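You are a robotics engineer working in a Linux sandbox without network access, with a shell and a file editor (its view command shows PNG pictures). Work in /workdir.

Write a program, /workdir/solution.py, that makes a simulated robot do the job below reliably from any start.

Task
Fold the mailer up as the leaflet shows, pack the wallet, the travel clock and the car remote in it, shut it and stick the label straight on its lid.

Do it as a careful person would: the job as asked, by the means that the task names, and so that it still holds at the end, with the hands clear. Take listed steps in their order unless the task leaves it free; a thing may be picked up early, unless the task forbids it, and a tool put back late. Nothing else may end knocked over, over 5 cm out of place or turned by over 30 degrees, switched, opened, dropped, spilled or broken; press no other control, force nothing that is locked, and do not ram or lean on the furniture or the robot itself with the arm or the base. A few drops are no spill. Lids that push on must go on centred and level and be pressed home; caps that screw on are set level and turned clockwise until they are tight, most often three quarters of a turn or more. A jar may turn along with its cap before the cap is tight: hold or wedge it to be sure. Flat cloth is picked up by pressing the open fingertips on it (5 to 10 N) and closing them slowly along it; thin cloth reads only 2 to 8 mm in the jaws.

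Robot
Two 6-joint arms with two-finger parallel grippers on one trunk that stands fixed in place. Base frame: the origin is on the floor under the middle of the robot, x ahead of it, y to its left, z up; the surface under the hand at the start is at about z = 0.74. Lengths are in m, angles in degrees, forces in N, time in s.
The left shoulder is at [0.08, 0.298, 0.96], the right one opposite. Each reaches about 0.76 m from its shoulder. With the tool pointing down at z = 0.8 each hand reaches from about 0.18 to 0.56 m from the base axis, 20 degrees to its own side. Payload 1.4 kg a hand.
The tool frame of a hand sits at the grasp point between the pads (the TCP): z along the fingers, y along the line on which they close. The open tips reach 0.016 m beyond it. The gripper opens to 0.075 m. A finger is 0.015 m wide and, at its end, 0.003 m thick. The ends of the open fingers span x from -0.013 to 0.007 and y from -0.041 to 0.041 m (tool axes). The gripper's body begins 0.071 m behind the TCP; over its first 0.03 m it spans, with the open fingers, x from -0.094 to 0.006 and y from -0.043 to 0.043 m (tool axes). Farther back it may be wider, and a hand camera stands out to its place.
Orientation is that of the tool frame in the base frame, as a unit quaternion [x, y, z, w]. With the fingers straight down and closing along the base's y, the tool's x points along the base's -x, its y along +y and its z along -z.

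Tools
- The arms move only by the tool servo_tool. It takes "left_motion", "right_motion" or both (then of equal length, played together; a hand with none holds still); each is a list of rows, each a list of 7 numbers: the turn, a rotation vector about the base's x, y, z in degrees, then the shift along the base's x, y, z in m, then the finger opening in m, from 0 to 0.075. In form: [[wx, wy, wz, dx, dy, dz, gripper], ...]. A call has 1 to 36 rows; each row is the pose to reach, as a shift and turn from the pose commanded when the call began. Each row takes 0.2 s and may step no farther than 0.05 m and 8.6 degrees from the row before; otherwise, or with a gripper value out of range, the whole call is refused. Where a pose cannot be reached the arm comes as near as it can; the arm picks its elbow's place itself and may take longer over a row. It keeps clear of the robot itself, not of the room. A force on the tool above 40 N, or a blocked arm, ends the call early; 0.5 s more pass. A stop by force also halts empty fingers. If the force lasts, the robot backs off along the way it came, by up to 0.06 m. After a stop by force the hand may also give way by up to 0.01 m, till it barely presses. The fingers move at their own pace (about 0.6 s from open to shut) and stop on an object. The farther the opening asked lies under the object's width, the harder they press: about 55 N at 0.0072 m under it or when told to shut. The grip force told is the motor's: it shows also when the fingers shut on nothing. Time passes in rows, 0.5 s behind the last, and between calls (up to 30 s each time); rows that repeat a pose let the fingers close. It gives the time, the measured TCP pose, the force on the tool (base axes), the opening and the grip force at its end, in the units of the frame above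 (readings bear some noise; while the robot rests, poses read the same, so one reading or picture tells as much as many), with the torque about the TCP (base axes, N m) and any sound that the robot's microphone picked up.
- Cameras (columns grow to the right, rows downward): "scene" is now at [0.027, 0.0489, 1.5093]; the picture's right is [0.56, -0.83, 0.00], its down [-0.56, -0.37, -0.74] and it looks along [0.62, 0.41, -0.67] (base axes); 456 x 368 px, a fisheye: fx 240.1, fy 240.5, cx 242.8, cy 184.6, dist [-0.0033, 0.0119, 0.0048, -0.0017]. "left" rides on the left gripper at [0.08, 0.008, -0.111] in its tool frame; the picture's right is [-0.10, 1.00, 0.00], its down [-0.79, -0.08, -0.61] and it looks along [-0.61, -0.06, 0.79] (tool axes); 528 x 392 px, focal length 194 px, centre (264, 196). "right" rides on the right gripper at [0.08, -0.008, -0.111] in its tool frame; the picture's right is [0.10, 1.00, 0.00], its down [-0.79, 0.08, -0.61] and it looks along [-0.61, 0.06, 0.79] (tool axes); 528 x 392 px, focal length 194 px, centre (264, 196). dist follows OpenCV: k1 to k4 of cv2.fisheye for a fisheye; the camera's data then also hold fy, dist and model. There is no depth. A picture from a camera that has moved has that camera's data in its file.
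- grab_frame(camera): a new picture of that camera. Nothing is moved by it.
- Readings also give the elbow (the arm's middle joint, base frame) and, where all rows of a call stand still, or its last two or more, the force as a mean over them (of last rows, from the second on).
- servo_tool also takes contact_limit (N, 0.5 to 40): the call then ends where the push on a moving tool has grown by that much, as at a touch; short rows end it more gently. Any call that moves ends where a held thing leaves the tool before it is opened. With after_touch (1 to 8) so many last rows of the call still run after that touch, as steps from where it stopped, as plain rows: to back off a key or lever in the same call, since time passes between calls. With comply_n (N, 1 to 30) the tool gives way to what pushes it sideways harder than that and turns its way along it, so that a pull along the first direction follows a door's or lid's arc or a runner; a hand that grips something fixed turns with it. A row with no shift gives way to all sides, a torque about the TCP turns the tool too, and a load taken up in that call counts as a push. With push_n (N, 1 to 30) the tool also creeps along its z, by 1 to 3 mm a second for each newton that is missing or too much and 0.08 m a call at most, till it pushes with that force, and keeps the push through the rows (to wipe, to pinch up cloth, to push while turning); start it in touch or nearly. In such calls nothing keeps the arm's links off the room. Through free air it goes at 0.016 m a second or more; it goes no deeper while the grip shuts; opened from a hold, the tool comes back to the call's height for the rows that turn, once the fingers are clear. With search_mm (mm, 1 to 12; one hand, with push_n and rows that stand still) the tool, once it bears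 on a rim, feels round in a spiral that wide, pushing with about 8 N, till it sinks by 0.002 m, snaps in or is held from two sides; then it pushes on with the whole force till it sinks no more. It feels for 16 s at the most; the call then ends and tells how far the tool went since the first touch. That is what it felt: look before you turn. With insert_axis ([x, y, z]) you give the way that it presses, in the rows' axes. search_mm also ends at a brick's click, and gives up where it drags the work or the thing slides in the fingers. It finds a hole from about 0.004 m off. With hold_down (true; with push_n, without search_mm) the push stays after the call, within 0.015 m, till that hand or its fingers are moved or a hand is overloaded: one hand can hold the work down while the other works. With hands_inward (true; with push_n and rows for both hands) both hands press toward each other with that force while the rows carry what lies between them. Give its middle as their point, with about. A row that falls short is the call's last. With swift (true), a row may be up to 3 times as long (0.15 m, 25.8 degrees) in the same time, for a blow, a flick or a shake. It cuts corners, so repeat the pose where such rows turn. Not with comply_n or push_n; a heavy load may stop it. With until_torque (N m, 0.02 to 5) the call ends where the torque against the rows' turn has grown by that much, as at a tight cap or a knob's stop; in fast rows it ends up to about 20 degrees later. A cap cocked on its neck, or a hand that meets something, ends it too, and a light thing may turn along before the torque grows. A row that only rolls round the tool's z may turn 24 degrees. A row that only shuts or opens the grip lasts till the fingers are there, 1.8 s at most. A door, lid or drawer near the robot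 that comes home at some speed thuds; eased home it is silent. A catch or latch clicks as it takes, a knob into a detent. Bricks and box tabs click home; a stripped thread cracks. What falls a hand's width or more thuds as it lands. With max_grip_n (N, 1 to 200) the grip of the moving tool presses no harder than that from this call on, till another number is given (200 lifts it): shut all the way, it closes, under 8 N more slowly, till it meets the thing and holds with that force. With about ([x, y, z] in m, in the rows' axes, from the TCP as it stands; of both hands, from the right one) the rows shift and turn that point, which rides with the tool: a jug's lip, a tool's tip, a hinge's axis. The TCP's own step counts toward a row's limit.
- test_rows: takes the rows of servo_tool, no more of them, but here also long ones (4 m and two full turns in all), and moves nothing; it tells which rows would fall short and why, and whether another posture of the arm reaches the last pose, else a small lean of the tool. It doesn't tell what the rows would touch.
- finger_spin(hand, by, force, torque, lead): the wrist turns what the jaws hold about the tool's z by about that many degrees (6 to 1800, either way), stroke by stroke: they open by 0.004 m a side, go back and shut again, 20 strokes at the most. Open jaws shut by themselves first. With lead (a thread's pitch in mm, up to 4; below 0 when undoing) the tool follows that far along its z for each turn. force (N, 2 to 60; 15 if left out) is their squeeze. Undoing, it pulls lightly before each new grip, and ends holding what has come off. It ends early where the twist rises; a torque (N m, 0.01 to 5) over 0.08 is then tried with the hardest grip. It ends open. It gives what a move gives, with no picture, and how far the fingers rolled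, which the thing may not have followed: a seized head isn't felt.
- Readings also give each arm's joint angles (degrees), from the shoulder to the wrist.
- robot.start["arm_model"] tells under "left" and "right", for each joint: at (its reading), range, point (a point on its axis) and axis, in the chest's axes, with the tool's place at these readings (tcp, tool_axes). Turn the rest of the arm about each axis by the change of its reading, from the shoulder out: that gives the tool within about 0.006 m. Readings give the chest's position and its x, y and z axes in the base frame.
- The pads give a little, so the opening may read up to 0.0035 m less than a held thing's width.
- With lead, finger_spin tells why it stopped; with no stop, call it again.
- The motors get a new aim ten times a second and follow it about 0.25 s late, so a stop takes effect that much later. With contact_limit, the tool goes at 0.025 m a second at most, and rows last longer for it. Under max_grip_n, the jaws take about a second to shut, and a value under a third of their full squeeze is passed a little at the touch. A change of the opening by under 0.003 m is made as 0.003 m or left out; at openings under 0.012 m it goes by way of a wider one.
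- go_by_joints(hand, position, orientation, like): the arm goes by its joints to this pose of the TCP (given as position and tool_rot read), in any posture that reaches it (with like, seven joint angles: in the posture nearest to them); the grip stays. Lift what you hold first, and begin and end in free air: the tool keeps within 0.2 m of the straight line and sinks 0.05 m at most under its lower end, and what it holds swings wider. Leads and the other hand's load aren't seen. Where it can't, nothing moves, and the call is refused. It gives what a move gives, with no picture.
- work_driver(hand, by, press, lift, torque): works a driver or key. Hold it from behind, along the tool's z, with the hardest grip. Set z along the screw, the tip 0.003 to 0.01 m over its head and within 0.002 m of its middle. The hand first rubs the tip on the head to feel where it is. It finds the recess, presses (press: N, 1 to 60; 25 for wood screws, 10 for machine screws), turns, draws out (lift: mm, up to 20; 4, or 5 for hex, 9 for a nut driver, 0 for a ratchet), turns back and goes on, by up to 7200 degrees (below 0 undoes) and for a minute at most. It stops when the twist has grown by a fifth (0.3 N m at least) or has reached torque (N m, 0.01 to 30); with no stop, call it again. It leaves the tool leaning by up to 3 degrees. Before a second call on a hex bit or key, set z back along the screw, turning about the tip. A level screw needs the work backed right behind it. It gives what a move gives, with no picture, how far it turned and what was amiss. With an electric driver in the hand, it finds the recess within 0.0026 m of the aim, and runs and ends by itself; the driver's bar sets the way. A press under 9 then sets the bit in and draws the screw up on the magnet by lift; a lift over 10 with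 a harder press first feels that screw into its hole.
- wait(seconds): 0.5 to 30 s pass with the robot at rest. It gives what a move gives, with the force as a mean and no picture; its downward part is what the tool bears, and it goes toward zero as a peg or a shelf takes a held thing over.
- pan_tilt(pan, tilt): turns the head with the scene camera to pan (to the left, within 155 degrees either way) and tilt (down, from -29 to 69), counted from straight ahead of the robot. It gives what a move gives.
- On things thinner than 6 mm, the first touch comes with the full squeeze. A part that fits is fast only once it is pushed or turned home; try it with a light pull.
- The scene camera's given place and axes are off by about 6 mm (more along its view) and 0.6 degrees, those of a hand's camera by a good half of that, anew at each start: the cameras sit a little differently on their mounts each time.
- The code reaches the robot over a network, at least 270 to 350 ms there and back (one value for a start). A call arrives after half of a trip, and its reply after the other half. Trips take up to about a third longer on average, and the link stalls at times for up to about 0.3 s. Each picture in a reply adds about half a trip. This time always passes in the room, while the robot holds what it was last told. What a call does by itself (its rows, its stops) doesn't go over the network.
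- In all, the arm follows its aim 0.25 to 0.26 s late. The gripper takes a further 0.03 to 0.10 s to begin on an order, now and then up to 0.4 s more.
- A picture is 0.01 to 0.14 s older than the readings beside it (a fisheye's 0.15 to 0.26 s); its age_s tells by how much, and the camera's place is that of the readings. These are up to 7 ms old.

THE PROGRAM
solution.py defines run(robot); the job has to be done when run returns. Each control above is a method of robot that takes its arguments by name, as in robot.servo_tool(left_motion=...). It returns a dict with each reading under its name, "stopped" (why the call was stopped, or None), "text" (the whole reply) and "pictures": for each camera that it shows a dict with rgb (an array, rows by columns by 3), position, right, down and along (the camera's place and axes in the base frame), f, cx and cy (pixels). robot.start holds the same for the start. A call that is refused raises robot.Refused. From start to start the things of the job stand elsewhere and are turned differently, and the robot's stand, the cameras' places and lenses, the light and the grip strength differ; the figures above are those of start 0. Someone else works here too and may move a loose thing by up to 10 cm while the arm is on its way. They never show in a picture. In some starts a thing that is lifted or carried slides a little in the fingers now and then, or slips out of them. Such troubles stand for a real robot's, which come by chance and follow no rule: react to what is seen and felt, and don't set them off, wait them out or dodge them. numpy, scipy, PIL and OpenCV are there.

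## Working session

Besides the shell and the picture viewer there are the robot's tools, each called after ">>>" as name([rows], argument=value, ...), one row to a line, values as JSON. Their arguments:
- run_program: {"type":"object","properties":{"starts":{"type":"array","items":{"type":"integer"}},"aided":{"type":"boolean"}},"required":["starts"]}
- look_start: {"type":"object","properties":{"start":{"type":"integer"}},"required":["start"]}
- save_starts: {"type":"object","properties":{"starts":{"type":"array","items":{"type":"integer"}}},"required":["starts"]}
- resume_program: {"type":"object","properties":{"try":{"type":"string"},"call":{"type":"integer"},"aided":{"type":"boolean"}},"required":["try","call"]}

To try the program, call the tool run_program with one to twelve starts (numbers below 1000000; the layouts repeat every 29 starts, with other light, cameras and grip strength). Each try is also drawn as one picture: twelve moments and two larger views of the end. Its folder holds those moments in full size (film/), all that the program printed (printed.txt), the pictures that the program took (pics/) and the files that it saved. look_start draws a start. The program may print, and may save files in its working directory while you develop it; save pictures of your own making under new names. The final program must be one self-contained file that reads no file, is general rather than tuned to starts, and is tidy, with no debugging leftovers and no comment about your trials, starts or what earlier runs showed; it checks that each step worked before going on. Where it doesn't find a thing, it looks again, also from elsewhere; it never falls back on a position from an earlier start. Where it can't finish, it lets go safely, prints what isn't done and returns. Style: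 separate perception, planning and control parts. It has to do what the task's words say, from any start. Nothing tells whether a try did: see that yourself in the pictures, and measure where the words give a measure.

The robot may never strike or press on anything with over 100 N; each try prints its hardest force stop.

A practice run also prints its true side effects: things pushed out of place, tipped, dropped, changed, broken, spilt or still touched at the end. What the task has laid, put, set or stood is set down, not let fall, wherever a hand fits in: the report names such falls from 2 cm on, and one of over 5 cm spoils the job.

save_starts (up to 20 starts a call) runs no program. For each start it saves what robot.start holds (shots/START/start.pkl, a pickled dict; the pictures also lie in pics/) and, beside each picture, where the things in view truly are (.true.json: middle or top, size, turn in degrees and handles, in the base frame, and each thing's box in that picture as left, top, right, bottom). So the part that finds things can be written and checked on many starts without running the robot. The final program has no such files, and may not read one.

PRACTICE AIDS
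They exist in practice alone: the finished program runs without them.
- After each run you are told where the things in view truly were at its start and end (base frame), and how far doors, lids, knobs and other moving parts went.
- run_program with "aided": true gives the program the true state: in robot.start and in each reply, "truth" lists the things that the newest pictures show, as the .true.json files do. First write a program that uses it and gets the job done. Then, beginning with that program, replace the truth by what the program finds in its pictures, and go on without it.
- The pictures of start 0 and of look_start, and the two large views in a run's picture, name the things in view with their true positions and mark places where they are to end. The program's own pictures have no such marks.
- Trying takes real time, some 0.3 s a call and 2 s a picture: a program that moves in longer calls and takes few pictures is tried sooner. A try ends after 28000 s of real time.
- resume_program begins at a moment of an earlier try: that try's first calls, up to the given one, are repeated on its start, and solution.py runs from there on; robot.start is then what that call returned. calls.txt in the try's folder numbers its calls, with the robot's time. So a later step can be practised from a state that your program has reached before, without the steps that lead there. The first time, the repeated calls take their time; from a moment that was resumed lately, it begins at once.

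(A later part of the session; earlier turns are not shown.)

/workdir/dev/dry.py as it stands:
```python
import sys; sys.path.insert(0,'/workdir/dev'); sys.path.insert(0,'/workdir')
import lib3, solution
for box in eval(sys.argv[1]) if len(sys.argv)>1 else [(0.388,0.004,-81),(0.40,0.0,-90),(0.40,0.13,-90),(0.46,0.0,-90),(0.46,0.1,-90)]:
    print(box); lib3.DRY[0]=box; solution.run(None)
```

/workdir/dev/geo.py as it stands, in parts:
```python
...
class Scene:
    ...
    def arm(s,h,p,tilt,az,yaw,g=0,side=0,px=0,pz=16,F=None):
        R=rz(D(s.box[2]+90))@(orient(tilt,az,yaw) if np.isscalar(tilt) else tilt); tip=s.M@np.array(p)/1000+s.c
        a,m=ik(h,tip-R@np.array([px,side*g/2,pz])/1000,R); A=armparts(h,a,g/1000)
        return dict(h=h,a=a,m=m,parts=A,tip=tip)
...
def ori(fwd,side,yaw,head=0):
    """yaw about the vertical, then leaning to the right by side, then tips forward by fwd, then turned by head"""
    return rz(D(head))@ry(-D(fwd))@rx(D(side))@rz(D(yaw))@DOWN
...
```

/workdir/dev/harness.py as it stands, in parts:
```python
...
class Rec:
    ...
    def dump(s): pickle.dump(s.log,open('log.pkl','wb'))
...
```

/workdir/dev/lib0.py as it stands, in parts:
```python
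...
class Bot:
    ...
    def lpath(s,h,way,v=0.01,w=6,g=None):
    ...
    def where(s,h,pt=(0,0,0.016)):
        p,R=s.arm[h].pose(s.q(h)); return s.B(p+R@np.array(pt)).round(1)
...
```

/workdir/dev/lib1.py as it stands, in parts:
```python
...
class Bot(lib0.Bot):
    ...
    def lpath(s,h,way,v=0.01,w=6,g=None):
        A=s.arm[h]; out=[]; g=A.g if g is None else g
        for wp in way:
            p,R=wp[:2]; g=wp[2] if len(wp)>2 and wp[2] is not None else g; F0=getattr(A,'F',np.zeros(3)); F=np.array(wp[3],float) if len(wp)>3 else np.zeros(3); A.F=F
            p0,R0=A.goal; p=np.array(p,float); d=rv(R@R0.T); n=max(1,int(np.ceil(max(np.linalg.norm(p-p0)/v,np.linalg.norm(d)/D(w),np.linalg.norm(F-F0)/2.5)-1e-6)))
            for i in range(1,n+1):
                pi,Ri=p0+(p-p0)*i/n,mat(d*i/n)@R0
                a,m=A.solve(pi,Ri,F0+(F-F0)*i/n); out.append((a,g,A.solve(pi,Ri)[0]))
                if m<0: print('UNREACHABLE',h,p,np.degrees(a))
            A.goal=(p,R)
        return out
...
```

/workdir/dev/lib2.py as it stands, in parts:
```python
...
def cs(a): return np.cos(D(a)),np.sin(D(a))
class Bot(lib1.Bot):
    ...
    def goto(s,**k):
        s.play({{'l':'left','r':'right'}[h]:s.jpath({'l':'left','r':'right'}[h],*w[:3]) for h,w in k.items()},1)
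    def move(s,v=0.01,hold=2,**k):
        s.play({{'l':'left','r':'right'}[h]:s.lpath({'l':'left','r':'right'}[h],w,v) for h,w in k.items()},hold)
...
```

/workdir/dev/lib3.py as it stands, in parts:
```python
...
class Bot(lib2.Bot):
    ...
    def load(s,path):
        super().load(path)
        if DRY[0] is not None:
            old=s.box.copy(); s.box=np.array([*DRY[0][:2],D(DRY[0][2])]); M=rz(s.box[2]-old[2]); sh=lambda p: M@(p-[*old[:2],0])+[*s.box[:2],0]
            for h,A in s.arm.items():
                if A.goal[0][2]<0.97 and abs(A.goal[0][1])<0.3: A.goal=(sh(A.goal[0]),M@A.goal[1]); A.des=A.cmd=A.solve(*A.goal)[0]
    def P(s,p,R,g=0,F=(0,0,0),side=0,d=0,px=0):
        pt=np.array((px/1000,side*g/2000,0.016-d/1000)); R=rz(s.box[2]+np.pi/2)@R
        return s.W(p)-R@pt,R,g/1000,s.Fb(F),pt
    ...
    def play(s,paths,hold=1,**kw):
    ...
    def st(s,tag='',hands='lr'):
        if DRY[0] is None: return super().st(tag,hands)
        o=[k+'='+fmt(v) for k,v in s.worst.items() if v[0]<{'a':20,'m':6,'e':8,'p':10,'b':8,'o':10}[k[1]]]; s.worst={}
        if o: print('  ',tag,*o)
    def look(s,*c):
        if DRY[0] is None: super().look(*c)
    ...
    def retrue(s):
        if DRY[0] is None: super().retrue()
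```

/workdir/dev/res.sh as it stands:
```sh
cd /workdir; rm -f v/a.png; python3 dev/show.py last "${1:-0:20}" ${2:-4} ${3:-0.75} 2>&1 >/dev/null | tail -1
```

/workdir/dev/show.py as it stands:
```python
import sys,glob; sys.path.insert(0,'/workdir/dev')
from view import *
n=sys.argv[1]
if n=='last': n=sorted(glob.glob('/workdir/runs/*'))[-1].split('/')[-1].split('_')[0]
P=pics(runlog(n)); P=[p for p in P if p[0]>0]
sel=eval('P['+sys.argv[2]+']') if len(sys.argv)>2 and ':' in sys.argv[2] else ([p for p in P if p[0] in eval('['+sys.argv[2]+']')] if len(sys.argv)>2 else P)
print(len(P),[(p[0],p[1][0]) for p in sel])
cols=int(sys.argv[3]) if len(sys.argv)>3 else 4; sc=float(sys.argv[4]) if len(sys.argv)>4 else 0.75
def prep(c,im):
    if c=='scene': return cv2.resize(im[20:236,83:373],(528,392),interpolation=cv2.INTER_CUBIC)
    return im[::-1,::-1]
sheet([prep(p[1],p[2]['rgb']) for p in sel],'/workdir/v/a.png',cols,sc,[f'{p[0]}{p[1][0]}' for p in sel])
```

>>> resume_program(try="005_start11", call=25, aided=true)

```text
start 11: the program ran to its end; ended at 192 s after 73 calls; force stops 0; side effects: post box back is still touched; picture: runs/036_start11/film.png
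truly, at the start (base frame, m): mailer middle [0.388, 0.004, 0.741], turned -81.0 degrees; wallet middle [0.401, 0.49, 0.748], turned 153.0 degrees; mailer inside top [0.392, 0.005, 0.743], turned -81.0 degrees; travel clock middle [0.325, 0.33, 0.748], turned 50.0 degrees; car remote middle [0.535, -0.195, 0.748], turned 34.0 degrees; label middle [0.376, -0.354, 0.815], turned -106.0 degrees; mailer left inner wall middle [0.355, 0.213, 0.741], turned to -0.0 degrees (shut 90.0, open 0.0); mailer left wall top middle [0.361, 0.175, 0.741], turned to -0.0 degrees (shut 90.0, open 0.0); mailer left outer wall middle [0.367, 0.137, 0.741], turned to -0.0 degrees (shut 90.0, open 0.0); label feeder middle [0.422, -0.367, 0.777], turned -106.0 degrees; mailer left back ear middle [0.451, 0.133, 0.741], turned to 0.0 degrees (shut 90.0, open 0.0); mailer left front ear middle [0.288, 0.107, 0.741], turned to -0.0 degrees (shut 90.0, open 0.0); mailer left lid wing middle [0.534, 0.142, 0.741], turned to 0.0 degrees (shut 90.0, open 0.0); mailer back wall middle [0.471, 0.018, 0.741], turned to -0.0 degrees (shut 90.0, open 0.0); mailer front wall middle [0.305, -0.009, 0.741], turned to 0.0 degrees (shut 90.0, open 0.0); mailer lid middle [0.553, 0.031, 0.741], turned to -0.0 degrees (shut 90.0, open 0.0)
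truly, at the end (base frame, m): mailer middle [0.389, 0.002, 0.742], turned -80.0 degrees; wallet middle [0.401, 0.49, 0.748], turned 153.0 degrees; mailer inside top [0.393, 0.003, 0.743], turned -80.0 degrees; travel clock middle [0.325, 0.33, 0.748], turned 50.0 degrees; car remote middle [0.535, -0.195, 0.748], turned 34.0 degrees; mailer back wall middle [0.473, 0.017, 0.741], turned to 0.2 degrees (shut 90.0, open 0.0); mailer front wall middle [0.306, -0.012, 0.742], turned to -0.1 degrees (shut 90.0, open 0.0); mailer lid middle [0.554, 0.031, 0.742], turned to 0.2 degrees (shut 90.0, open 0.0); mailer right front ear middle [0.327, -0.126, 0.742], turned to 0.1 degrees (shut 90.0, open 0.0); mailer left back ear middle [0.451, 0.131, 0.742], turned to 0.1 degrees (shut 90.0, open 0.0); mailer right back ear middle [0.49, -0.098, 0.742], turned to 0.1 degrees (shut 90.0, open 0.0); mailer left lid wing middle [0.534, 0.142, 0.742], turned to 0.1 degrees (shut 90.0, open 0.0); mailer right lid wing middle [0.572, -0.081, 0.742], turned to 0.1 degrees (shut 90.0, open 0.0); mailer tuck flap middle [0.632, 0.044, 0.742], turned to -0.0 degrees (shut 90.0, open 0.0); mailer right outer wall middle [0.412, -0.13, 0.742], turned to 0.1 degrees (shut 90.0, open 0.0); mailer left front ear middle [0.288, 0.103, 0.742], turned to 0.1 degrees (shut 90.0, open 0.0)
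truly, parts that move: mailer left inner wall turns from 90 (shut) to 0 (open) degrees: -0 at the start, -0 to -0 on the way, -0 at the end; mailer left wall top turns from 90 (shut) to 0 (open) degrees: -0 at the start, -0 to -0 on the way, -0 at the end; mailer left outer wall turns from 90 (shut) to 0 (open) degrees: -0 at the start, -0 to -0 on the way, -0 at the end; mailer left back ear turns from 90 (shut) to 0 (open) degrees: 0 at the start, 0 to 0.1 on the way, 0.1 at the end; mailer left front ear turns from 90 (shut) to 0 (open) degrees: -0 at the start, -0 to 0.1 on the way, 0.1 at the end; mailer left lid wing turns from 90 (shut) to 0 (open) degrees: 0 at the start, 0 to 0.1 on the way, 0.1 at the end; mailer back wall turns from 90 (shut) to 0 (open) degrees: -0 at the start, -0 to 13.7 on the way, 0.2 at the end; mailer front wall turns from 90 (shut) to 0 (open) degrees: 0 at the start, -0.2 to 7 on the way, -0.1 at the end
20 0 4 3 5.0/2.0/0.9 5.0/2.0/0.9 fw=1 [0 0 2] 0 0
25 0 4 3 fw=1 [0 0 2] 0 0
30 0 4 3 5.4/2.1/0.4 5.4/2.1/0.4  [0 0 2] 0 0
16 8 4 3 5.7/2.2/0.0 5.7/2.2/0.0 fw=1 [0 0 2] 0 0
16 20 4 3 4.9/1.9/0.8 6.6/2.6/1.0  [0 0 2] 0 0
16 0 2 3  [0 0 2] 0 0
16 0 4 1.5 5.4/2.1/0.7 8.6/3.5/1.0  [0 0 2] 0 0
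13 0 4 3 5.3/2.0/0.3 10.3/4.3/0.7  [0 0 2] 0 0
16 0 4 3 5.4/2.0/0.4 10.3/4.4/0.9  [0 0 2] 0 0
16 0 6 3 5.1/2.1/0.9 11.9/5.6/1.4  [0 0 2] 0 0
16 0 8 3 5.5/2.3/1.3 13.7/7.0/1.2  [2 1 2] 1 0
```

```bash
cd /workdir; cat > solution.py <<'E'
import sys; sys.path.insert(0,'/workdir/dev')
from lib3 import *
def run(robot):
    b=Bot(robot); b.load('/workdir/runs/005_start11/cal.pkl'); P=b.P
    def info(tag):
        if robot: print(tag,'w=%.1f'%(b.last['right_width']*1000),'f=%.0f'%b.last['right_gripper_force'],end=' ')
        b.st('','r')
    def grip(w,n=15): b.play({'right':b.lpath('right',[w])*8},0,max_grip_n=n)
    try:
        b.goto(r=P([200,-60,90],ori(0,0,90),40))
        # tab
        T=lambda x,z,g,F=(0,0,0): P([x,0,z],ori(0,0,90),g,F,px=-7)
        b.move(r=[T(250,15,34),T(250,0,34,(0,0,-1.5))]); b.move(0.001,r=[T(246,0,34,(0,0,-1.5))]); info('tab at')
        grip(T(246,0,0,(0,0,-1))); info('tab shut'); b.look('r')
        b.move(0.004,r=[T(245,20,0)]); info('tab up'); b.move(r=[T(246,1,0),T(246,1,34),T(246,1,34),T(250,20,34)]); b.retrue()
        # ear
        for xx,hd,ln in ((130,-5.6,0),(124,-5.6,0),(126,-9,-20)):
            def E(x,y,z,g,F=(0,0,0)):
                R=ori(0,ln,90,hd); w=P([x,y,z],R,72,F,-1,0,-7*(ln<0)); return w[:2]+(g/1000,)+w[3:]
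            b.move(0.03,r=[E(155,-57,20,72)]); b.move(r=[E(155,-57,0,72,(0,0,-1.5))]); b.move(0.003,r=[E(150,-54.5,0,72,(0,0,-1.5)),E(xx,-54.5,0,72,(0,0,-1.5))]); info('ear at')
            grip(E(xx,-50,0,0,(0,0,-1))); info('ear shut'); b.look('r')
            b.move(0.004,r=[E(xx,-50,25,0)]); info('ear up'); b.look('r'); b.move(r=[E(xx,-50,1,0),E(xx,-53,1,72),E(xx,-53,1,72),E(xx,-53,1,72),E(xx+10,-54,25,72)]); b.retrue()
        # wing
        for xx in (108,120):
            def E(z,g,F=(0,0,0)): return P([xx,165+(xx-108)*0.12,z],ori(0,0,90,-3),g,F)
            b.move(0.03,r=[E(30,75)]); b.move(r=[E(0,75,(0,0,-1.5))]); info('wing at')
            grip(E(0,0,(0,0,-1))); info('wing shut')
            b.move(0.004,r=[E(25,0)]); info('wing up'); b.look('r'); b.move(r=[E(1,0),E(1,75),E(1,75),E(1,75),E(25,75)]); b.retrue()
    finally: b.r.dump()
E
python3 dev/dry.py "[(0.388,0.004,-81)]"
```

```text
(0.388, 0.004, -81)
UNREACHABLE right [ 0.568 -0.077  0.786] [ 30.216  83.039  13.089  83.071   3.041 -68.828]
UNREACHABLE right [ 0.568 -0.077  0.786] [ 28.873  83.101  13.088  81.978   1.063 -70.844]
UNREACHABLE right [ 0.568 -0.077  0.756] [ 28.877  84.333  13.181  80.925   0.925 -70.835]
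UNREACHABLE right [ 0.568 -0.077  0.756] [ 28.88   85.571  13.274  79.869   0.788 -70.827]
UNREACHABLE right [ 0.568 -0.077  0.756] [ 28.883  86.813  13.368  78.809   0.651 -70.819]
    re=-1:far
UNREACHABLE right [ 0.568 -0.077  0.756] [ 28.883  86.618  13.274  78.821   0.788 -70.824]
    re=-1:far
UNREACHABLE right [ 0.568 -0.077  0.781] [ 28.882  86.188  13.248  79.199   0.827 -70.826]
UNREACHABLE right [ 0.568 -0.077  0.781] [ 28.881  85.759  13.221  79.577   0.867 -70.829]
UNREACHABLE right [ 0.568 -0.077  0.781] [ 28.88   85.33   13.194  79.954   0.906 -70.832]
UNREACHABLE right [ 0.568 -0.077  0.781] [ 28.878  84.901  13.167  80.331   0.945 -70.834]
UNREACHABLE right [ 0.568 -0.077  0.781] [ 28.877  84.473  13.141  80.707   0.984 -70.837]
UNREACHABLE right [ 0.568 -0.077  0.781] [ 28.876  84.046  13.114  81.083   1.024 -70.84 ]
UNREACHABLE right [ 0.568 -0.077  0.781] [ 28.875  83.619  13.087  81.459   1.063 -70.842]
    re=-1:far
UNREACHABLE right [ 0.568 -0.077  0.757] [ 28.878  84.452  13.087  80.625   1.063 -70.84 ]
UNREACHABLE right [ 0.568 -0.077  0.757] [ 28.88   85.287  13.087  79.79    1.063 -70.837]
UNREACHABLE right [ 0.568 -0.077  0.757] [ 28.883  86.124  13.087  78.952   1.063 -70.834]
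UNREACHABLE right [ 0.568 -0.077  0.757] [ 28.883  86.124  13.087  78.952   1.063 -70.834]
UNREACHABLE right [ 0.568 -0.077  0.757] [ 28.883  86.124  13.087  78.952   1.063 -70.834]
UNREACHABLE right [ 0.568 -0.077  0.757] [ 28.883  86.124  13.087  78.952   1.063 -70.834]
UNREACHABLE right [ 0.568 -0.077  0.781] [ 28.88   85.287  13.087  79.79    1.063 -70.837]
UNREACHABLE right [ 0.568 -0.077  0.781] [ 28.878  84.452  13.087  80.625   1.063 -70.84 ]
UNREACHABLE right [ 0.568 -0.077  0.781] [ 28.875  83.619  13.087  81.459   1.063 -70.842]
UNREACHABLE right [ 0.571 -0.088  0.786] [ 27.67   83.072  13.088  82.01    1.078 -72.047]
UNREACHABLE right [ 0.571 -0.088  0.756] [ 27.673  84.31   13.181  80.955   0.94  -72.039]
UNREACHABLE right [ 0.571 -0.088  0.756] [ 27.676  85.553  13.275  79.895   0.801 -72.03 ]
UNREACHABLE right [ 0.571 -0.088  0.756] [ 27.679  86.8    13.369  78.832   0.663 -72.022]
    rm=6:J4 re=-1:far
UNREACHABLE right [ 0.571 -0.088  0.756] [ 27.679  86.604  13.275  78.843   0.801 -72.027]
    re=-1:far
UNREACHABLE right [ 0.571 -0.088  0.781] [ 27.678  86.173  13.248  79.222   0.841 -72.03 ]
UNREACHABLE right [ 0.571 -0.088  0.781] [ 27.677  85.741  13.221  79.601   0.881 -72.032]
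UNREACHABLE right [ 0.571 -0.088  0.781] [ 27.676  85.311  13.194  79.979   0.92  -72.035]
UNREACHABLE right [ 0.571 -0.088  0.781] [ 27.675  84.88   13.168  80.357   0.96  -72.038]
UNREACHABLE right [ 0.571 -0.088  0.781] [ 27.674  84.451  13.141  80.735   0.999 -72.04 ]
UNREACHABLE right [ 0.571 -0.088  0.781] [ 27.673  84.022  13.114  81.112   1.039 -72.043]
UNREACHABLE right [ 0.571 -0.088  0.781] [ 27.672  83.593  13.087  81.489   1.078 -72.045]
    re=-1:far
UNREACHABLE right [ 0.571 -0.088  0.757] [ 27.674  84.429  13.087  80.651   1.078 -72.043]
UNREACHABLE right [ 0.571 -0.088  0.757] [ 27.677  85.268  13.087  79.812   1.078 -72.04 ]
UNREACHABLE right [ 0.571 -0.088  0.757] [ 27.679  86.109  13.087  78.97    1.078 -72.038]
UNREACHABLE right [ 0.571 -0.088  0.757] [ 27.679  86.109  13.087  78.97    1.078 -72.038]
UNREACHABLE right [ 0.571 -0.088  0.757] [ 27.679  86.109  13.087  78.97    1.078 -72.038]
UNREACHABLE right [ 0.571 -0.088  0.757] [ 27.679  86.109  13.087  78.97    1.078 -72.038]
UNREACHABLE right [ 0.571 -0.088  0.781] [ 27.677  85.268  13.087  79.812   1.078 -72.04 ]
UNREACHABLE right [ 0.571 -0.088  0.781] [ 27.674  84.429  13.087  80.651   1.078 -72.043]
UNREACHABLE right [ 0.571 -0.088  0.781] [ 27.672  83.593  13.087  81.489   1.078 -72.045]
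```

>>> resume_program(try="005_start11", call=25, aided=true)

```text
start 11: the program ran to its end; ended at 154 s after 43 calls; force stops 0; side effects: none; picture: runs/037_start11/film.png
truly, at the start (base frame, m): mailer middle [0.388, 0.004, 0.741], turned -81.0 degrees; wallet middle [0.401, 0.49, 0.748], turned 153.0 degrees; mailer inside top [0.392, 0.005, 0.743], turned -81.0 degrees; travel clock middle [0.325, 0.33, 0.748], turned 50.0 degrees; car remote middle [0.535, -0.195, 0.748], turned 34.0 degrees; label middle [0.376, -0.354, 0.815], turned -106.0 degrees; mailer left inner wall middle [0.355, 0.213, 0.741], turned to -0.0 degrees (shut 90.0, open 0.0); mailer left wall top middle [0.361, 0.175, 0.741], turned to -0.0 degrees (shut 90.0, open 0.0); mailer left outer wall middle [0.367, 0.137, 0.741], turned to -0.0 degrees (shut 90.0, open 0.0); label feeder middle [0.422, -0.367, 0.777], turned -106.0 degrees; mailer left back ear middle [0.451, 0.133, 0.741], turned to 0.0 degrees (shut 90.0, open 0.0); mailer left front ear middle [0.288, 0.107, 0.741], turned to -0.0 degrees (shut 90.0, open 0.0); mailer left lid wing middle [0.534, 0.142, 0.741], turned to 0.0 degrees (shut 90.0, open 0.0); mailer back wall middle [0.471, 0.018, 0.741], turned to -0.0 degrees (shut 90.0, open 0.0); mailer front wall middle [0.305, -0.009, 0.741], turned to 0.0 degrees (shut 90.0, open 0.0); mailer lid middle [0.553, 0.031, 0.741], turned to -0.0 degrees (shut 90.0, open 0.0)
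truly, at the end (base frame, m): mailer middle [0.412, 0.06, 0.742], turned -82.0 degrees; wallet middle [0.401, 0.49, 0.748], turned 153.0 degrees; mailer inside top [0.416, 0.061, 0.743], turned -82.0 degrees; travel clock middle [0.325, 0.33, 0.748], turned 50.0 degrees; label middle [0.376, -0.354, 0.815], turned -106.0 degrees; mailer right back ear middle [0.51, -0.044, 0.742], turned to 0.0 degrees (shut 90.0, open 0.0); mailer right lid wing middle [0.592, -0.029, 0.742], turned to 0.0 degrees (shut 90.0, open 0.0); mailer right outer wall middle [0.43, -0.072, 0.742], turned to -0.0 degrees (shut 90.0, open 0.0); mailer right wall top middle [0.436, -0.111, 0.742], turned to 0.2 degrees (shut 90.0, open 0.0); mailer right inner wall middle [0.441, -0.149, 0.742], turned to 0.0 degrees (shut 90.0, open 0.0); mailer back wall middle [0.496, 0.072, 0.741], turned to 0.0 degrees (shut 90.0, open 0.0); mailer lid middle [0.578, 0.083, 0.742], turned to 0.0 degrees (shut 90.0, open 0.0); mailer right front ear middle [0.346, -0.066, 0.742], turned to 0.0 degrees (shut 90.0, open 0.0); mailer tuck flap middle [0.657, 0.093, 0.742], turned to 0.0 degrees (shut 90.0, open 0.0); mailer front wall middle [0.329, 0.049, 0.742], turned to 0.0 degrees (shut 90.0, open 0.0); mailer left back ear middle [0.479, 0.187, 0.742], turned to 0.0 degrees (shut 90.0, open 0.0)
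truly, parts that move: mailer left inner wall turns from 90 (shut) to 0 (open) degrees: -0 at the start, -0 to -0 on the way, -0 at the end; mailer left wall top turns from 90 (shut) to 0 (open) degrees: -0 at the start, -0 to -0 on the way, -0 at the end; mailer left outer wall turns from 90 (shut) to 0 (open) degrees: -0 at the start, -0 to -0 on the way, -0 at the end; mailer left back ear turns from 90 (shut) to 0 (open) degrees: 0 at the start, 0 to 0 on the way, 0 at the end; mailer left front ear turns from 90 (shut) to 0 (open) degrees: -0 at the start, -0 to -0 on the way, 0 at the end; mailer left lid wing turns from 90 (shut) to 0 (open) degrees: 0 at the start, 0 to 0 on the way, 0 at the end; mailer back wall turns from 90 (shut) to 0 (open) degrees: -0 at the start, -0 to -0 on the way, 0 at the end; mailer front wall turns from 90 (shut) to 0 (open) degrees: 0 at the start, -0.1 to 0 on the way, 0 at the end
1  86.483  13.087  78.583   1.024 -66.856]
UNREACHABLE right [ 0.6   -0.022  0.757] [ 31.861  86.483  13.087  78.583   1.024 -66.856]
UNREACHABLE right [ 0.6   -0.022  0.781] [ 31.859  85.723  13.087  79.343   1.025 -66.859]
UNREACHABLE right [ 0.6   -0.022  0.781] [ 31.856  84.966  13.087  80.101   1.025 -66.862]
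UNREACHABLE right [ 0.6   -0.022  0.781] [ 31.853  84.21   13.087  80.857   1.025 -66.865]
UNREACHABLE right [ 0.603 -0.029  0.786] [ 31.224  83.708  13.087  81.362   1.033 -69.494]
UNREACHABLE right [ 0.603 -0.029  0.756] [ 31.227  84.85   13.18   80.398   0.897 -69.485]
UNREACHABLE right [ 0.603 -0.029  0.756] [ 31.231  85.996  13.274  79.431   0.761 -69.476]
UNREACHABLE right [ 0.603 -0.029  0.756] [ 31.234  87.145  13.367  78.461   0.625 -69.468]
wing at w=75.0 f=0  r [149  88   2] [ 1 -4  5]  [0 0 2] 0 0
UNREACHABLE right [ 0.603 -0.029  0.756] [ 31.234  86.951  13.274  78.476   0.761 -69.473]
wing shut w=39.8 f=1  r [151  82   1] [ 0 -1  4]  [2 3 2] 1 0
UNREACHABLE right [ 0.603 -0.029  0.781] [ 31.233  86.554  13.247  78.822   0.8   -69.476]
UNREACHABLE right [ 0.603 -0.029  0.781] [ 31.232  86.157  13.22   79.167   0.839 -69.478]
UNREACHABLE right [ 0.603 -0.029  0.781] [ 31.23   85.761  13.194  79.512   0.877 -69.481]
UNREACHABLE right [ 0.603 -0.029  0.781] [ 31.229  85.366  13.167  79.856   0.916 -69.484]
UNREACHABLE right [ 0.603 -0.029  0.781] [ 31.228  84.971  13.14   80.201   0.955 -69.486]
UNREACHABLE right [ 0.603 -0.029  0.781] [ 31.227  84.576  13.114  80.544   0.994 -69.489]
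UNREACHABLE right [ 0.603 -0.029  0.781] [ 31.225  84.181  13.087  80.888   1.033 -69.492]
wing up w=0.0 f=43  r [151  87  14] [ 0  0 -1]  [2 3 2] 1 0
UNREACHABLE right [ 0.603 -0.029  0.757] [ 31.228  84.941  13.087  80.127   1.033 -69.489]
UNREACHABLE right [ 0.603 -0.029  0.757] [ 31.231  85.703  13.087  79.365   1.033 -69.486]
UNREACHABLE right [ 0.603 -0.029  0.757] [ 31.234  86.466  13.086  78.601   1.033 -69.483]
UNREACHABLE right [ 0.603 -0.029  0.757] [ 31.234  86.466  13.086  78.601   1.033 -69.483]
UNREACHABLE right [ 0.603 -0.029  0.757] [ 31.234  86.466  13.086  78.601   1.033 -69.483]
UNREACHABLE right [ 0.603 -0.029  0.757] [ 31.234  86.466  13.086  78.601   1.033 -69.483]
UNREACHABLE right [ 0.603 -0.029  0.781] [ 31.231  85.703  13.087  79.365   1.033 -69.486]
UNREACHABLE right [ 0.603 -0.029  0.781] [ 31.228  84.941  13.087  80.127   1.033 -69.489]
UNREACHABLE right [ 0.603 -0.029  0.781] [ 31.225  84.181  13.087  80.888   1.033 -69.492]
```

```bash
cd /workdir; grep -v UNREACH runs/037_start11/printed.txt; sed -i "s/if m<0: print('UNREACHABLE',h,p,np.degrees(a))/if m<0: raise RuntimeError('UNREACHABLE %s %s %s'%(h,p,np.degrees(a).round()))/" dev/lib1.py; sh dev/res.sh 0:6 3 0.9
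```

```text
tab at w=33.9 f=0  r [247  -4   0] [ 1 -3  1]  [0 0 1] 0 0
tab shut w=0.0 f=37  r [247   0   0] [0 0 1]  [-1  0  2] 0 0
tab up w=0.0 f=36  r [245   1  21] [ 0  2 -2]  [-1  0  2] 0 0
ear at w=72.0 f=0  r [141 -62   1] [ 3 -2  3]  [-3  1  2] 0 0
ear shut w=32.5 f=0  r [134 -53   0] [ 1 -1  2]  [-12   4   2] -2 0
ear up w=0.0 f=1  r [130 -50  25] [ 0  0 -1]  [-15   9   2] -1 0
ear at w=72.2 f=0  r [131 -60   1] [ 3 -2  3]  [-11   5   2] -2 0
ear shut w=32.6 f=0  r [129 -53   0] [0 0 2]  [-16   5   2] -3 0
ear up w=0.0 f=0  r [124 -50  25] [ 0  1 -1]  [-19  12   2] -2 0
ear at w=72.5 f=0  r [130 -59   1] [ 3 -2  2]  [-9  2  2] -1 0
ear shut w=27.7 f=0  r [128 -52   1] [ 1 -1  2]  [-14   6   2] -1 0
ear up w=0.0 f=43  r [126 -48  25] [-1  0 -2]  [-17  14   2] 0 0
wing at w=74.9 f=0  r [142  85   2] [ 0 -1  4]  [0 0 2] 0 0
wing shut w=16.6 f=0  r [144  79   2] [0 0 3]  [3 1 2] 3 0
wing up w=0.0 f=12  r [142  85  15] [-1  0 -1]  [3 2 2] 3 0
wing at w=75.0 f=0  r [149  88   2] [ 1 -4  5]  [0 0 2] 0 0
wing shut w=39.8 f=1  r [151  82   1] [ 0 -1  4]  [2 3 2] 1 0
wing up w=0.0 f=43  r [151  87  14] [ 0  0 -1]  [2 3 2] 1 0
```

View /workdir/v/a.png

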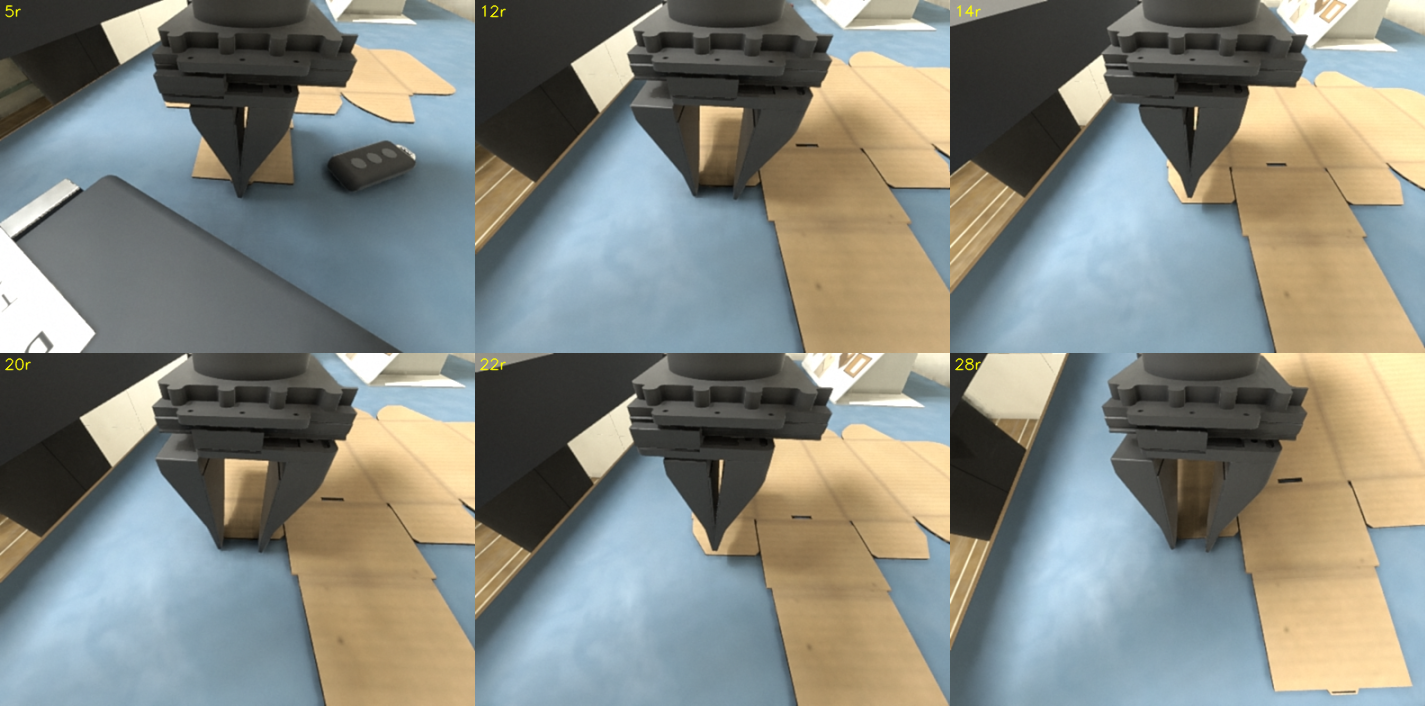

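```bash
cd /workdir; cat > solution.py <<'E'
import sys; sys.path.insert(0,'/workdir/dev')
from lib3 import *
def run(robot):
    b=Bot(robot); b.load('/workdir/runs/005_start11/cal.pkl'); P=b.P
    try:
        H=lambda z,F=(0,0,0): P([5,105,z],ori(0,-38,-90),0,F,px=5)
        b.goto(l=H(60),r=P([40,-130,90],ori(12,20,90),25))
        b.move(l=[H(3),H(3,[3,0,-17]),H(3,[3,-1,-17])])
        def ang(): 
            if robot: g=b.ang(); return '%.1f/%.1f/%.1f'%(g['bw'],g['fw'],b.where('right',b.arm['right'].pt)[2]-1.5-98*np.sin(D(g['bw']))-71.7*np.sin(D(g['bw']+g['fw'])))
        for t,sd,N,a,v,wait in [(10,20,4,7,0.005,1),(10,20,4,14,0.02,0),(10,20,7,16,0.02,0),(10,20,7,11,0.005,1),(10,20,14,30,0.01,0)]:
            Q=lambda y,z,F=(0,0,0): P([42,y,z],ori(t,sd,90),25,F,1,0,5*np.sign(sd))
            def A(a,n=N,r=169.7):
                c,s=cs(a); f=min(1.7,a*0.12)
                return Q(49-r*c,0.5+r*s,(0,n*c+f*s,f*c-n*s))
            b.move(r=[Q(-127,10),Q(-127,1),Q(-127,1,(0,0,-1.5))],hold=0)
            b.move(0.003,r=[Q(-123,0,(0,2,-1.5)),Q(-120,0,(0,min(N,4),-3))],hold=0)
            if N>10: b.move(l=[H(3,[7,-7,-22])],r=[Q(-120,0,(0,N,-3))])
            else: b.move(r=[Q(-120,0,(0,N,-3))])
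            b.st('N')
            b.move(v,r=[A(0)]+[A(x) for x in np.linspace(0,a,1+int(np.ceil(a*0.003/v)))[1:]],hold=0); o=[ang()]
            for i in range(4*wait):
                if robot: b.last=b.r.wait(seconds=1+3*i); b.move(r=[A(a)],hold=0)
                o.append(ang())
            print(t,sd,N,a,v,*o); b.st('up')
            b.move(0.008,r=[A(a/2),A(2),Q(-122,6),Q(-130,10)] if N<10 else [A(a,0,185)],hold=0); b.st('','')
        b.look('r','scene')
    finally: b.r.dump()
E
python3 dev/dry.py "[(0.388,0.004,-81)]"
```

```text
(0.388, 0.004, -81)
10 20 4 7 0.005 None None None None None
10 20 4 14 0.02 None
10 20 7 16 0.02 None
10 20 7 11 0.005 None None None None None
   N aa=7:rail/f- lo=-6:offset
10 20 14 30 0.01 None
   up aa=7:rail/f-
```

>>> resume_program(try="005_start11", call=25, aided=true)

```text
start 11: the program ran to its end; ended at 174 s after 45 calls; force stops 0; side effects: post box back is still touched; picture: runs/038_start11/film.png
truly, at the start (base frame, m): mailer middle [0.388, 0.004, 0.741], turned -81.0 degrees; wallet middle [0.401, 0.49, 0.748], turned 153.0 degrees; mailer inside top [0.392, 0.005, 0.743], turned -81.0 degrees; travel clock middle [0.325, 0.33, 0.748], turned 50.0 degrees; car remote middle [0.535, -0.195, 0.748], turned 34.0 degrees; label middle [0.376, -0.354, 0.815], turned -106.0 degrees; mailer left inner wall middle [0.355, 0.213, 0.741], turned to -0.0 degrees (shut 90.0, open 0.0); mailer left wall top middle [0.361, 0.175, 0.741], turned to -0.0 degrees (shut 90.0, open 0.0); mailer left outer wall middle [0.367, 0.137, 0.741], turned to -0.0 degrees (shut 90.0, open 0.0); label feeder middle [0.422, -0.367, 0.777], turned -106.0 degrees; mailer left back ear middle [0.451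, 0.133, 0.741], turned to 0.0 degrees (shut 90.0, open 0.0); mailer left front ear middle [0.288, 0.107, 0.741], turned to -0.0 degrees (shut 90.0, open 0.0); mailer left lid wing middle [0.534, 0.142, 0.741], turned to 0.0 degrees (shut 90.0, open 0.0); mailer back wall middle [0.471, 0.018, 0.741], turned to -0.0 degrees (shut 90.0, open 0.0); mailer front wall middle [0.305, -0.009, 0.741], turned to 0.0 degrees (shut 90.0, open 0.0); mailer lid middle [0.553, 0.031, 0.741], turned to -0.0 degrees (shut 90.0, open 0.0)
truly, at the end (base frame, m): mailer middle [0.393, -0.002, 0.749], turned -79.0 degrees; wallet middle [0.401, 0.49, 0.748], turned 153.0 degrees; mailer inside top [0.398, -0.001, 0.75], turned -79.0 degrees; travel clock middle [0.325, 0.33, 0.748], turned 50.0 degrees; car remote middle [0.535, -0.195, 0.748], turned 34.0 degrees; mailer back wall middle [0.476, 0.014, 0.742], turned to 9.2 degrees (shut 90.0, open 0.0); mailer lid middle [0.557, 0.03, 0.742], turned to 0.4 degrees (shut 90.0, open 0.0); mailer front wall middle [0.312, -0.017, 0.763], turned to 0.6 degrees (shut 90.0, open 0.0); mailer left back ear middle [0.452, 0.128, 0.742], turned to 0.1 degrees (shut 90.0, open 0.0); mailer right front ear middle [0.335, -0.131, 0.763], turned to -0.0 degrees (shut 90.0, open 0.0); mailer left lid wing middle [0.535, 0.14, 0.742], turned to 0.1 degrees (shut 90.0, open 0.0); mailer right lid wing middle [0.577, -0.082, 0.742], turned to 0.1 degrees (shut 90.0, open 0.0); mailer tuck flap middle [0.635, 0.044, 0.742], turned to -0.0 degrees (shut 90.0, open 0.0); mailer left outer wall middle [0.368, 0.13, 0.75], turned to 1.1 degrees (shut 90.0, open 0.0); mailer right outer wall middle [0.419, -0.133, 0.75], turned to 1.1 degrees (shut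 90.0, open 0.0); mailer left front ear middle [0.291, 0.097, 0.763], turned to -0.0 degrees (shut 90.0, open 0.0)
truly, parts that move: mailer left inner wall turns from 90 (shut) to 0 (open) degrees: -0 at the start, -0 to -0 on the way, -0 at the end; mailer left wall top turns from 90 (shut) to 0 (open) degrees: -0 at the start, -0 to -0 on the way, -0 at the end; mailer left outer wall turns from 90 (shut) to 0 (open) degrees: -0 at the start, -0 to 1.1 on the way, 1.1 at the end; mailer left back ear turns from 90 (shut) to 0 (open) degrees: 0 at the start, 0 to 0.1 on the way, 0.1 at the end; mailer left front ear turns from 90 (shut) to 0 (open) degrees: -0 at the start, -0 to -0 on the way, -0 at the end; mailer left lid wing turns from 90 (shut) to 0 (open) degrees: 0 at the start, 0 to 0.1 on the way, 0.1 at the end; mailer back wall turns from 90 (shut) to 0 (open) degrees: -0 at the start, -0 to 35.1 on the way, 9.2 at the end; mailer front wall turns from 90 (shut) to 0 (open) degrees: 0 at the start, 0 to 9.2 on the way, 0.6 at the end
N l [ 6 99  0] [-4 -1 19] r [  45 -117    1] [ 0 -4  3]  [0 0 2] 0 0
10 20 4 7 0.005 6.0/2.4/0.7 6.0/2.4/0.4 6.0/2.4/0.7 6.0/2.4/0.8 6.1/2.4/0.5
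up l [ 6 99  0] [-4 -1 20] r [  46 -115   23] [ 0 -3 -1] bw=6 fw=2 [0 0 7] 0 6
 fw=1 [0 0 1] 0 0
N l [ 6 99  0] [-4 -1 19] r [  45 -127    1] [ 1 -7  7] fw=1 [0 0 2] 0 0
10 20 4 14 0.02 -0.0/0.7/54.8
up l [ 6 99  0] [-4 -1 20] r [ 35 -86  57] [-1  2  0] fw=1 [0 0 2] 0 0
 fw=1 [0 0 2] 0 0
N l [ 6 99  0] [-4  0 19] r [  45 -115    2] [ 0 -6  1] fw=1 [0 0 2] 0 0
10 20 7 16 0.02 13.9/6.6/-0.1
up l [  6 100  -1] [-4  0 18] r [  45 -108   50] [ 2 -8  1] bw=14 fw=7 [ 0  2 14] 0 14
 fw=1 [0 0 2] 0 0
N l [  6 100   0] [-4 -1 19] r [  46 -115    1] [ 1 -7  2]  [0 0 2] 0 0
10 20 7 11 0.005 9.5/4.2/0.0 9.5/4.3/-0.1 9.6/4.3/-0.1 9.6/4.3/0.2 9.7/4.3/-0.1
up l [  6 100   0] [-4 -1 19] r [  46 -111   35] [ 0 -5 -1] bw=10 fw=4 [ 0  2 10] 0 10
 fw=1 [1 1 1] 0 0
N l [ 9 96 -3] [-7  5 23] r [  53 -109    2] [  2 -12   1] fw=1 [6 3 2] 1 0
10 20 14 30 0.01 35.1/9.2/-16.6
up l [10 96 -3] [-8  4 24] r [ 53 -69  91] [ 0 -5  0] bw=35 fw=9 row=1 [ 6 13 30] 2 35
 bw=9 low=1 [7 4 9] 2 9
```

```bash
cd /workdir; cat > solution.py <<'E'
import sys; sys.path.insert(0,'/workdir/dev')
from lib3 import *
def run(robot):
    b=Bot(robot); b.load('/workdir/runs/005_start11/cal.pkl'); P=b.P
    try:
        H=lambda z,F=(0,0,0): P([5,105,z],ori(0,-38,-90),0,F,px=5)
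        b.goto(l=H(60),r=P([40,-130,90],ori(12,20,90),25))
        b.move(l=[H(3),H(3,[3,0,-17]),H(3,[4,-2,-18])])
        def ang(): 
            if robot: g=b.ang(); return '%.1f/%.1f/%.1f'%(g['bw'],g['fw'],b.where('right',b.arm['right'].pt)[2]-1.5-98*np.sin(D(g['bw']))-71.7*np.sin(D(g['bw']+g['fw'])))
        for t,sd,N,Z,a in [(10,20,7,3,5),(6,20,7,3,5),(6,20,7,10,5),(3,20,7,10,5),(0,20,7,10,5),(6,0,7,10,5),(6,20,10,10,5),(10,20,10,3,5)]:
            Q=lambda y,z,F=(0,0,0),t=t: P([42,y,z],ori(t,sd,90),25,F,1,0,5*np.sign(sd))
            def A(a,t=t,n=N,r=169.7):
                c,s=cs(a); f=min(1.7,a*0.12)
                return Q(49-r*c,0.5+r*s,(0,n*c+f*s,f*c-n*s),t)
            b.move(r=[Q(-129,10),Q(-129,1),Q(-129,1,(0,0,-1.5))],hold=0)
            b.move(0.003,r=[Q(-123,0,(0,2,-1.5)),Q(-120,0,(0,min(N,4),-3)),Q(-120,0,(0,N+0.3*Z,-Z)),Q(-120,0,(0,N,-3),max(t,8)),A(0,max(t,10)),A(a,max(t,10))],hold=0); o=[ang()]
            for t2 in (20,28,36):
                b.move(r=[A(a,t2)],hold=0); o.append(ang())
            print(t,sd,N,Z,*o,end='')
            b.move(0.008,r=[A(a,30,0),A(a,20,0,185),Q(-135,10)],hold=0); b.st('',''); b.retrue()
    finally: b.r.dump()
E
python3 dev/dry.py "[(0.388,0.004,-81)]"
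```

```text
(0.388, 0.004, -81)
10 20 7 3 None None None None    rp=8:rail
6 20 7 3 None None None None    rp=8:rail
6 20 7 10 None None None None    rp=8:rail
3 20 7 10 None None None None    rp=8:rail
0 20 7 10 None None None None    rp=8:rail
6 0 7 10 None None None None    rp=0:motor
6 20 10 10 None None None None    rp=7:rail
10 20 10 3 None None None None    rp=7:rail
```

>>> resume_program(try="005_start11", call=25, aided=true)

```text
start 11: the program ran to its end; ended at 164 s after 50 calls; force stops 0; side effects: post box back is still touched; picture: runs/039_start11/film.png
truly, at the start (base frame, m): mailer middle [0.388, 0.004, 0.741], turned -81.0 degrees; wallet middle [0.401, 0.49, 0.748], turned 153.0 degrees; mailer inside top [0.392, 0.005, 0.743], turned -81.0 degrees; travel clock middle [0.325, 0.33, 0.748], turned 50.0 degrees; car remote middle [0.535, -0.195, 0.748], turned 34.0 degrees; label middle [0.376, -0.354, 0.815], turned -106.0 degrees; mailer left inner wall middle [0.355, 0.213, 0.741], turned to -0.0 degrees (shut 90.0, open 0.0); mailer left wall top middle [0.361, 0.175, 0.741], turned to -0.0 degrees (shut 90.0, open 0.0); mailer left outer wall middle [0.367, 0.137, 0.741], turned to -0.0 degrees (shut 90.0, open 0.0); label feeder middle [0.422, -0.367, 0.777], turned -106.0 degrees; mailer left back ear middle [0.451, 0.133, 0.741], turned to 0.0 degrees (shut 90.0, open 0.0); mailer left front ear middle [0.288, 0.107, 0.741], turned to -0.0 degrees (shut 90.0, open 0.0); mailer left lid wing middle [0.534, 0.142, 0.741], turned to 0.0 degrees (shut 90.0, open 0.0); mailer back wall middle [0.471, 0.018, 0.741], turned to -0.0 degrees (shut 90.0, open 0.0); mailer front wall middle [0.305, -0.009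, 0.741], turned to 0.0 degrees (shut 90.0, open 0.0); mailer lid middle [0.553, 0.031, 0.741], turned to -0.0 degrees (shut 90.0, open 0.0)
truly, at the end (base frame, m): mailer middle [0.397, -0.002, 0.742], turned -78.0 degrees; wallet middle [0.401, 0.49, 0.748], turned 153.0 degrees; mailer inside top [0.401, -0.001, 0.743], turned -78.0 degrees; travel clock middle [0.325, 0.33, 0.748], turned 50.0 degrees; car remote middle [0.535, -0.195, 0.748], turned 34.0 degrees; mailer back wall middle [0.48, 0.015, 0.741], turned to 0.0 degrees (shut 90.0, open 0.0); mailer front wall middle [0.315, -0.02, 0.742], turned to 0.8 degrees (shut 90.0, open 0.0); mailer lid middle [0.561, 0.033, 0.742], turned to 0.1 degrees (shut 90.0, open 0.0); mailer right front ear middle [0.34, -0.134, 0.742], turned to -0.0 degrees (shut 90.0, open 0.0); mailer left back ear middle [0.454, 0.129, 0.742], turned to 0.1 degrees (shut 90.0, open 0.0); mailer right back ear middle [0.502, -0.099, 0.742], turned to 0.1 degrees (shut 90.0, open 0.0); mailer left lid wing middle [0.536, 0.143, 0.742], turned to 0.1 degrees (shut 90.0, open 0.0); mailer right lid wing middle [0.583, -0.078, 0.742], turned to 0.1 degrees (shut 90.0, open 0.0); mailer tuck flap middle [0.638, 0.05, 0.742], turned to -0.0 degrees (shut 90.0, open 0.0); mailer left front ear middle [0.291, 0.094, 0.742], turned to 0.0 degrees (shut 90.0, open 0.0); mailer right outer wall middle [0.425, -0.133, 0.742], turned to 0.3 degrees (shut 90.0, open 0.0)
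truly, parts that move: mailer left inner wall turns from 90 (shut) to 0 (open) degrees: -0 at the start, -0 to -0 on the way, -0 at the end; mailer left wall top turns from 90 (shut) to 0 (open) degrees: -0 at the start, -0 to -0 on the way, -0 at the end; mailer left outer wall turns from 90 (shut) to 0 (open) degrees: -0 at the start, -0 to -0 on the way, -0 at the end; mailer left back ear turns from 90 (shut) to 0 (open) degrees: 0 at the start, 0 to 0.1 on the way, 0.1 at the end; mailer left front ear turns from 90 (shut) to 0 (open) degrees: -0 at the start, -0 to -0 on the way, 0 at the end; mailer left lid wing turns from 90 (shut) to 0 (open) degrees: 0 at the start, 0 to 0.1 on the way, 0.1 at the end; mailer back wall turns from 90 (shut) to 0 (open) degrees: -0 at the start, -0 to 5.1 on the way, 0 at the end; mailer front wall turns from 90 (shut) to 0 (open) degrees: 0 at the start, 0 to 2.4 on the way, 0.8 at the end
10 20 7 3 4.5/1.9/0.6 4.4/2.0/1.1 4.5/2.0/0.5 4.3/2.0/0.9 fw=1 [0 0 2] 0 0
6 20 7 3 4.5/1.8/0.4 4.8/1.9/0.3 4.4/1.9/0.2 4.2/1.9/0.7 fw=1 [0 1 2] 0 0
6 20 7 10 4.6/1.8/0.3 4.8/2.0/0.7 4.7/2.0/0.5 4.6/2.0/0.4 fw=1 [1 0 2] 0 0
3 20 7 10 4.3/1.7/0.4 4.5/1.8/0.7 4.3/1.8/0.8 4.5/1.8/0.4 fw=1 [0 0 2] 0 0
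0 20 7 10 4.5/1.8/0.4 4.6/1.9/0.6 4.6/1.9/0.2 4.4/1.9/0.5 fw=1 [0 0 2] 0 0
6 0 7 10 4.6/1.8/0.4 4.7/1.9/0.6 4.5/1.9/0.8 4.4/1.9/0.5 fw=1 [0 0 2] 0 0
6 20 10 10 4.8/2.0/0.6 4.8/2.1/0.9 4.8/2.2/0.9 5.1/2.3/0.9 fw=1 [4 3 2] 2 0
10 20 10 3 4.5/2.1/1.3 4.8/2.3/1.8 4.8/2.3/1.8 4.7/2.4/1.8 fw=1 [3 4 2] 1 0
```

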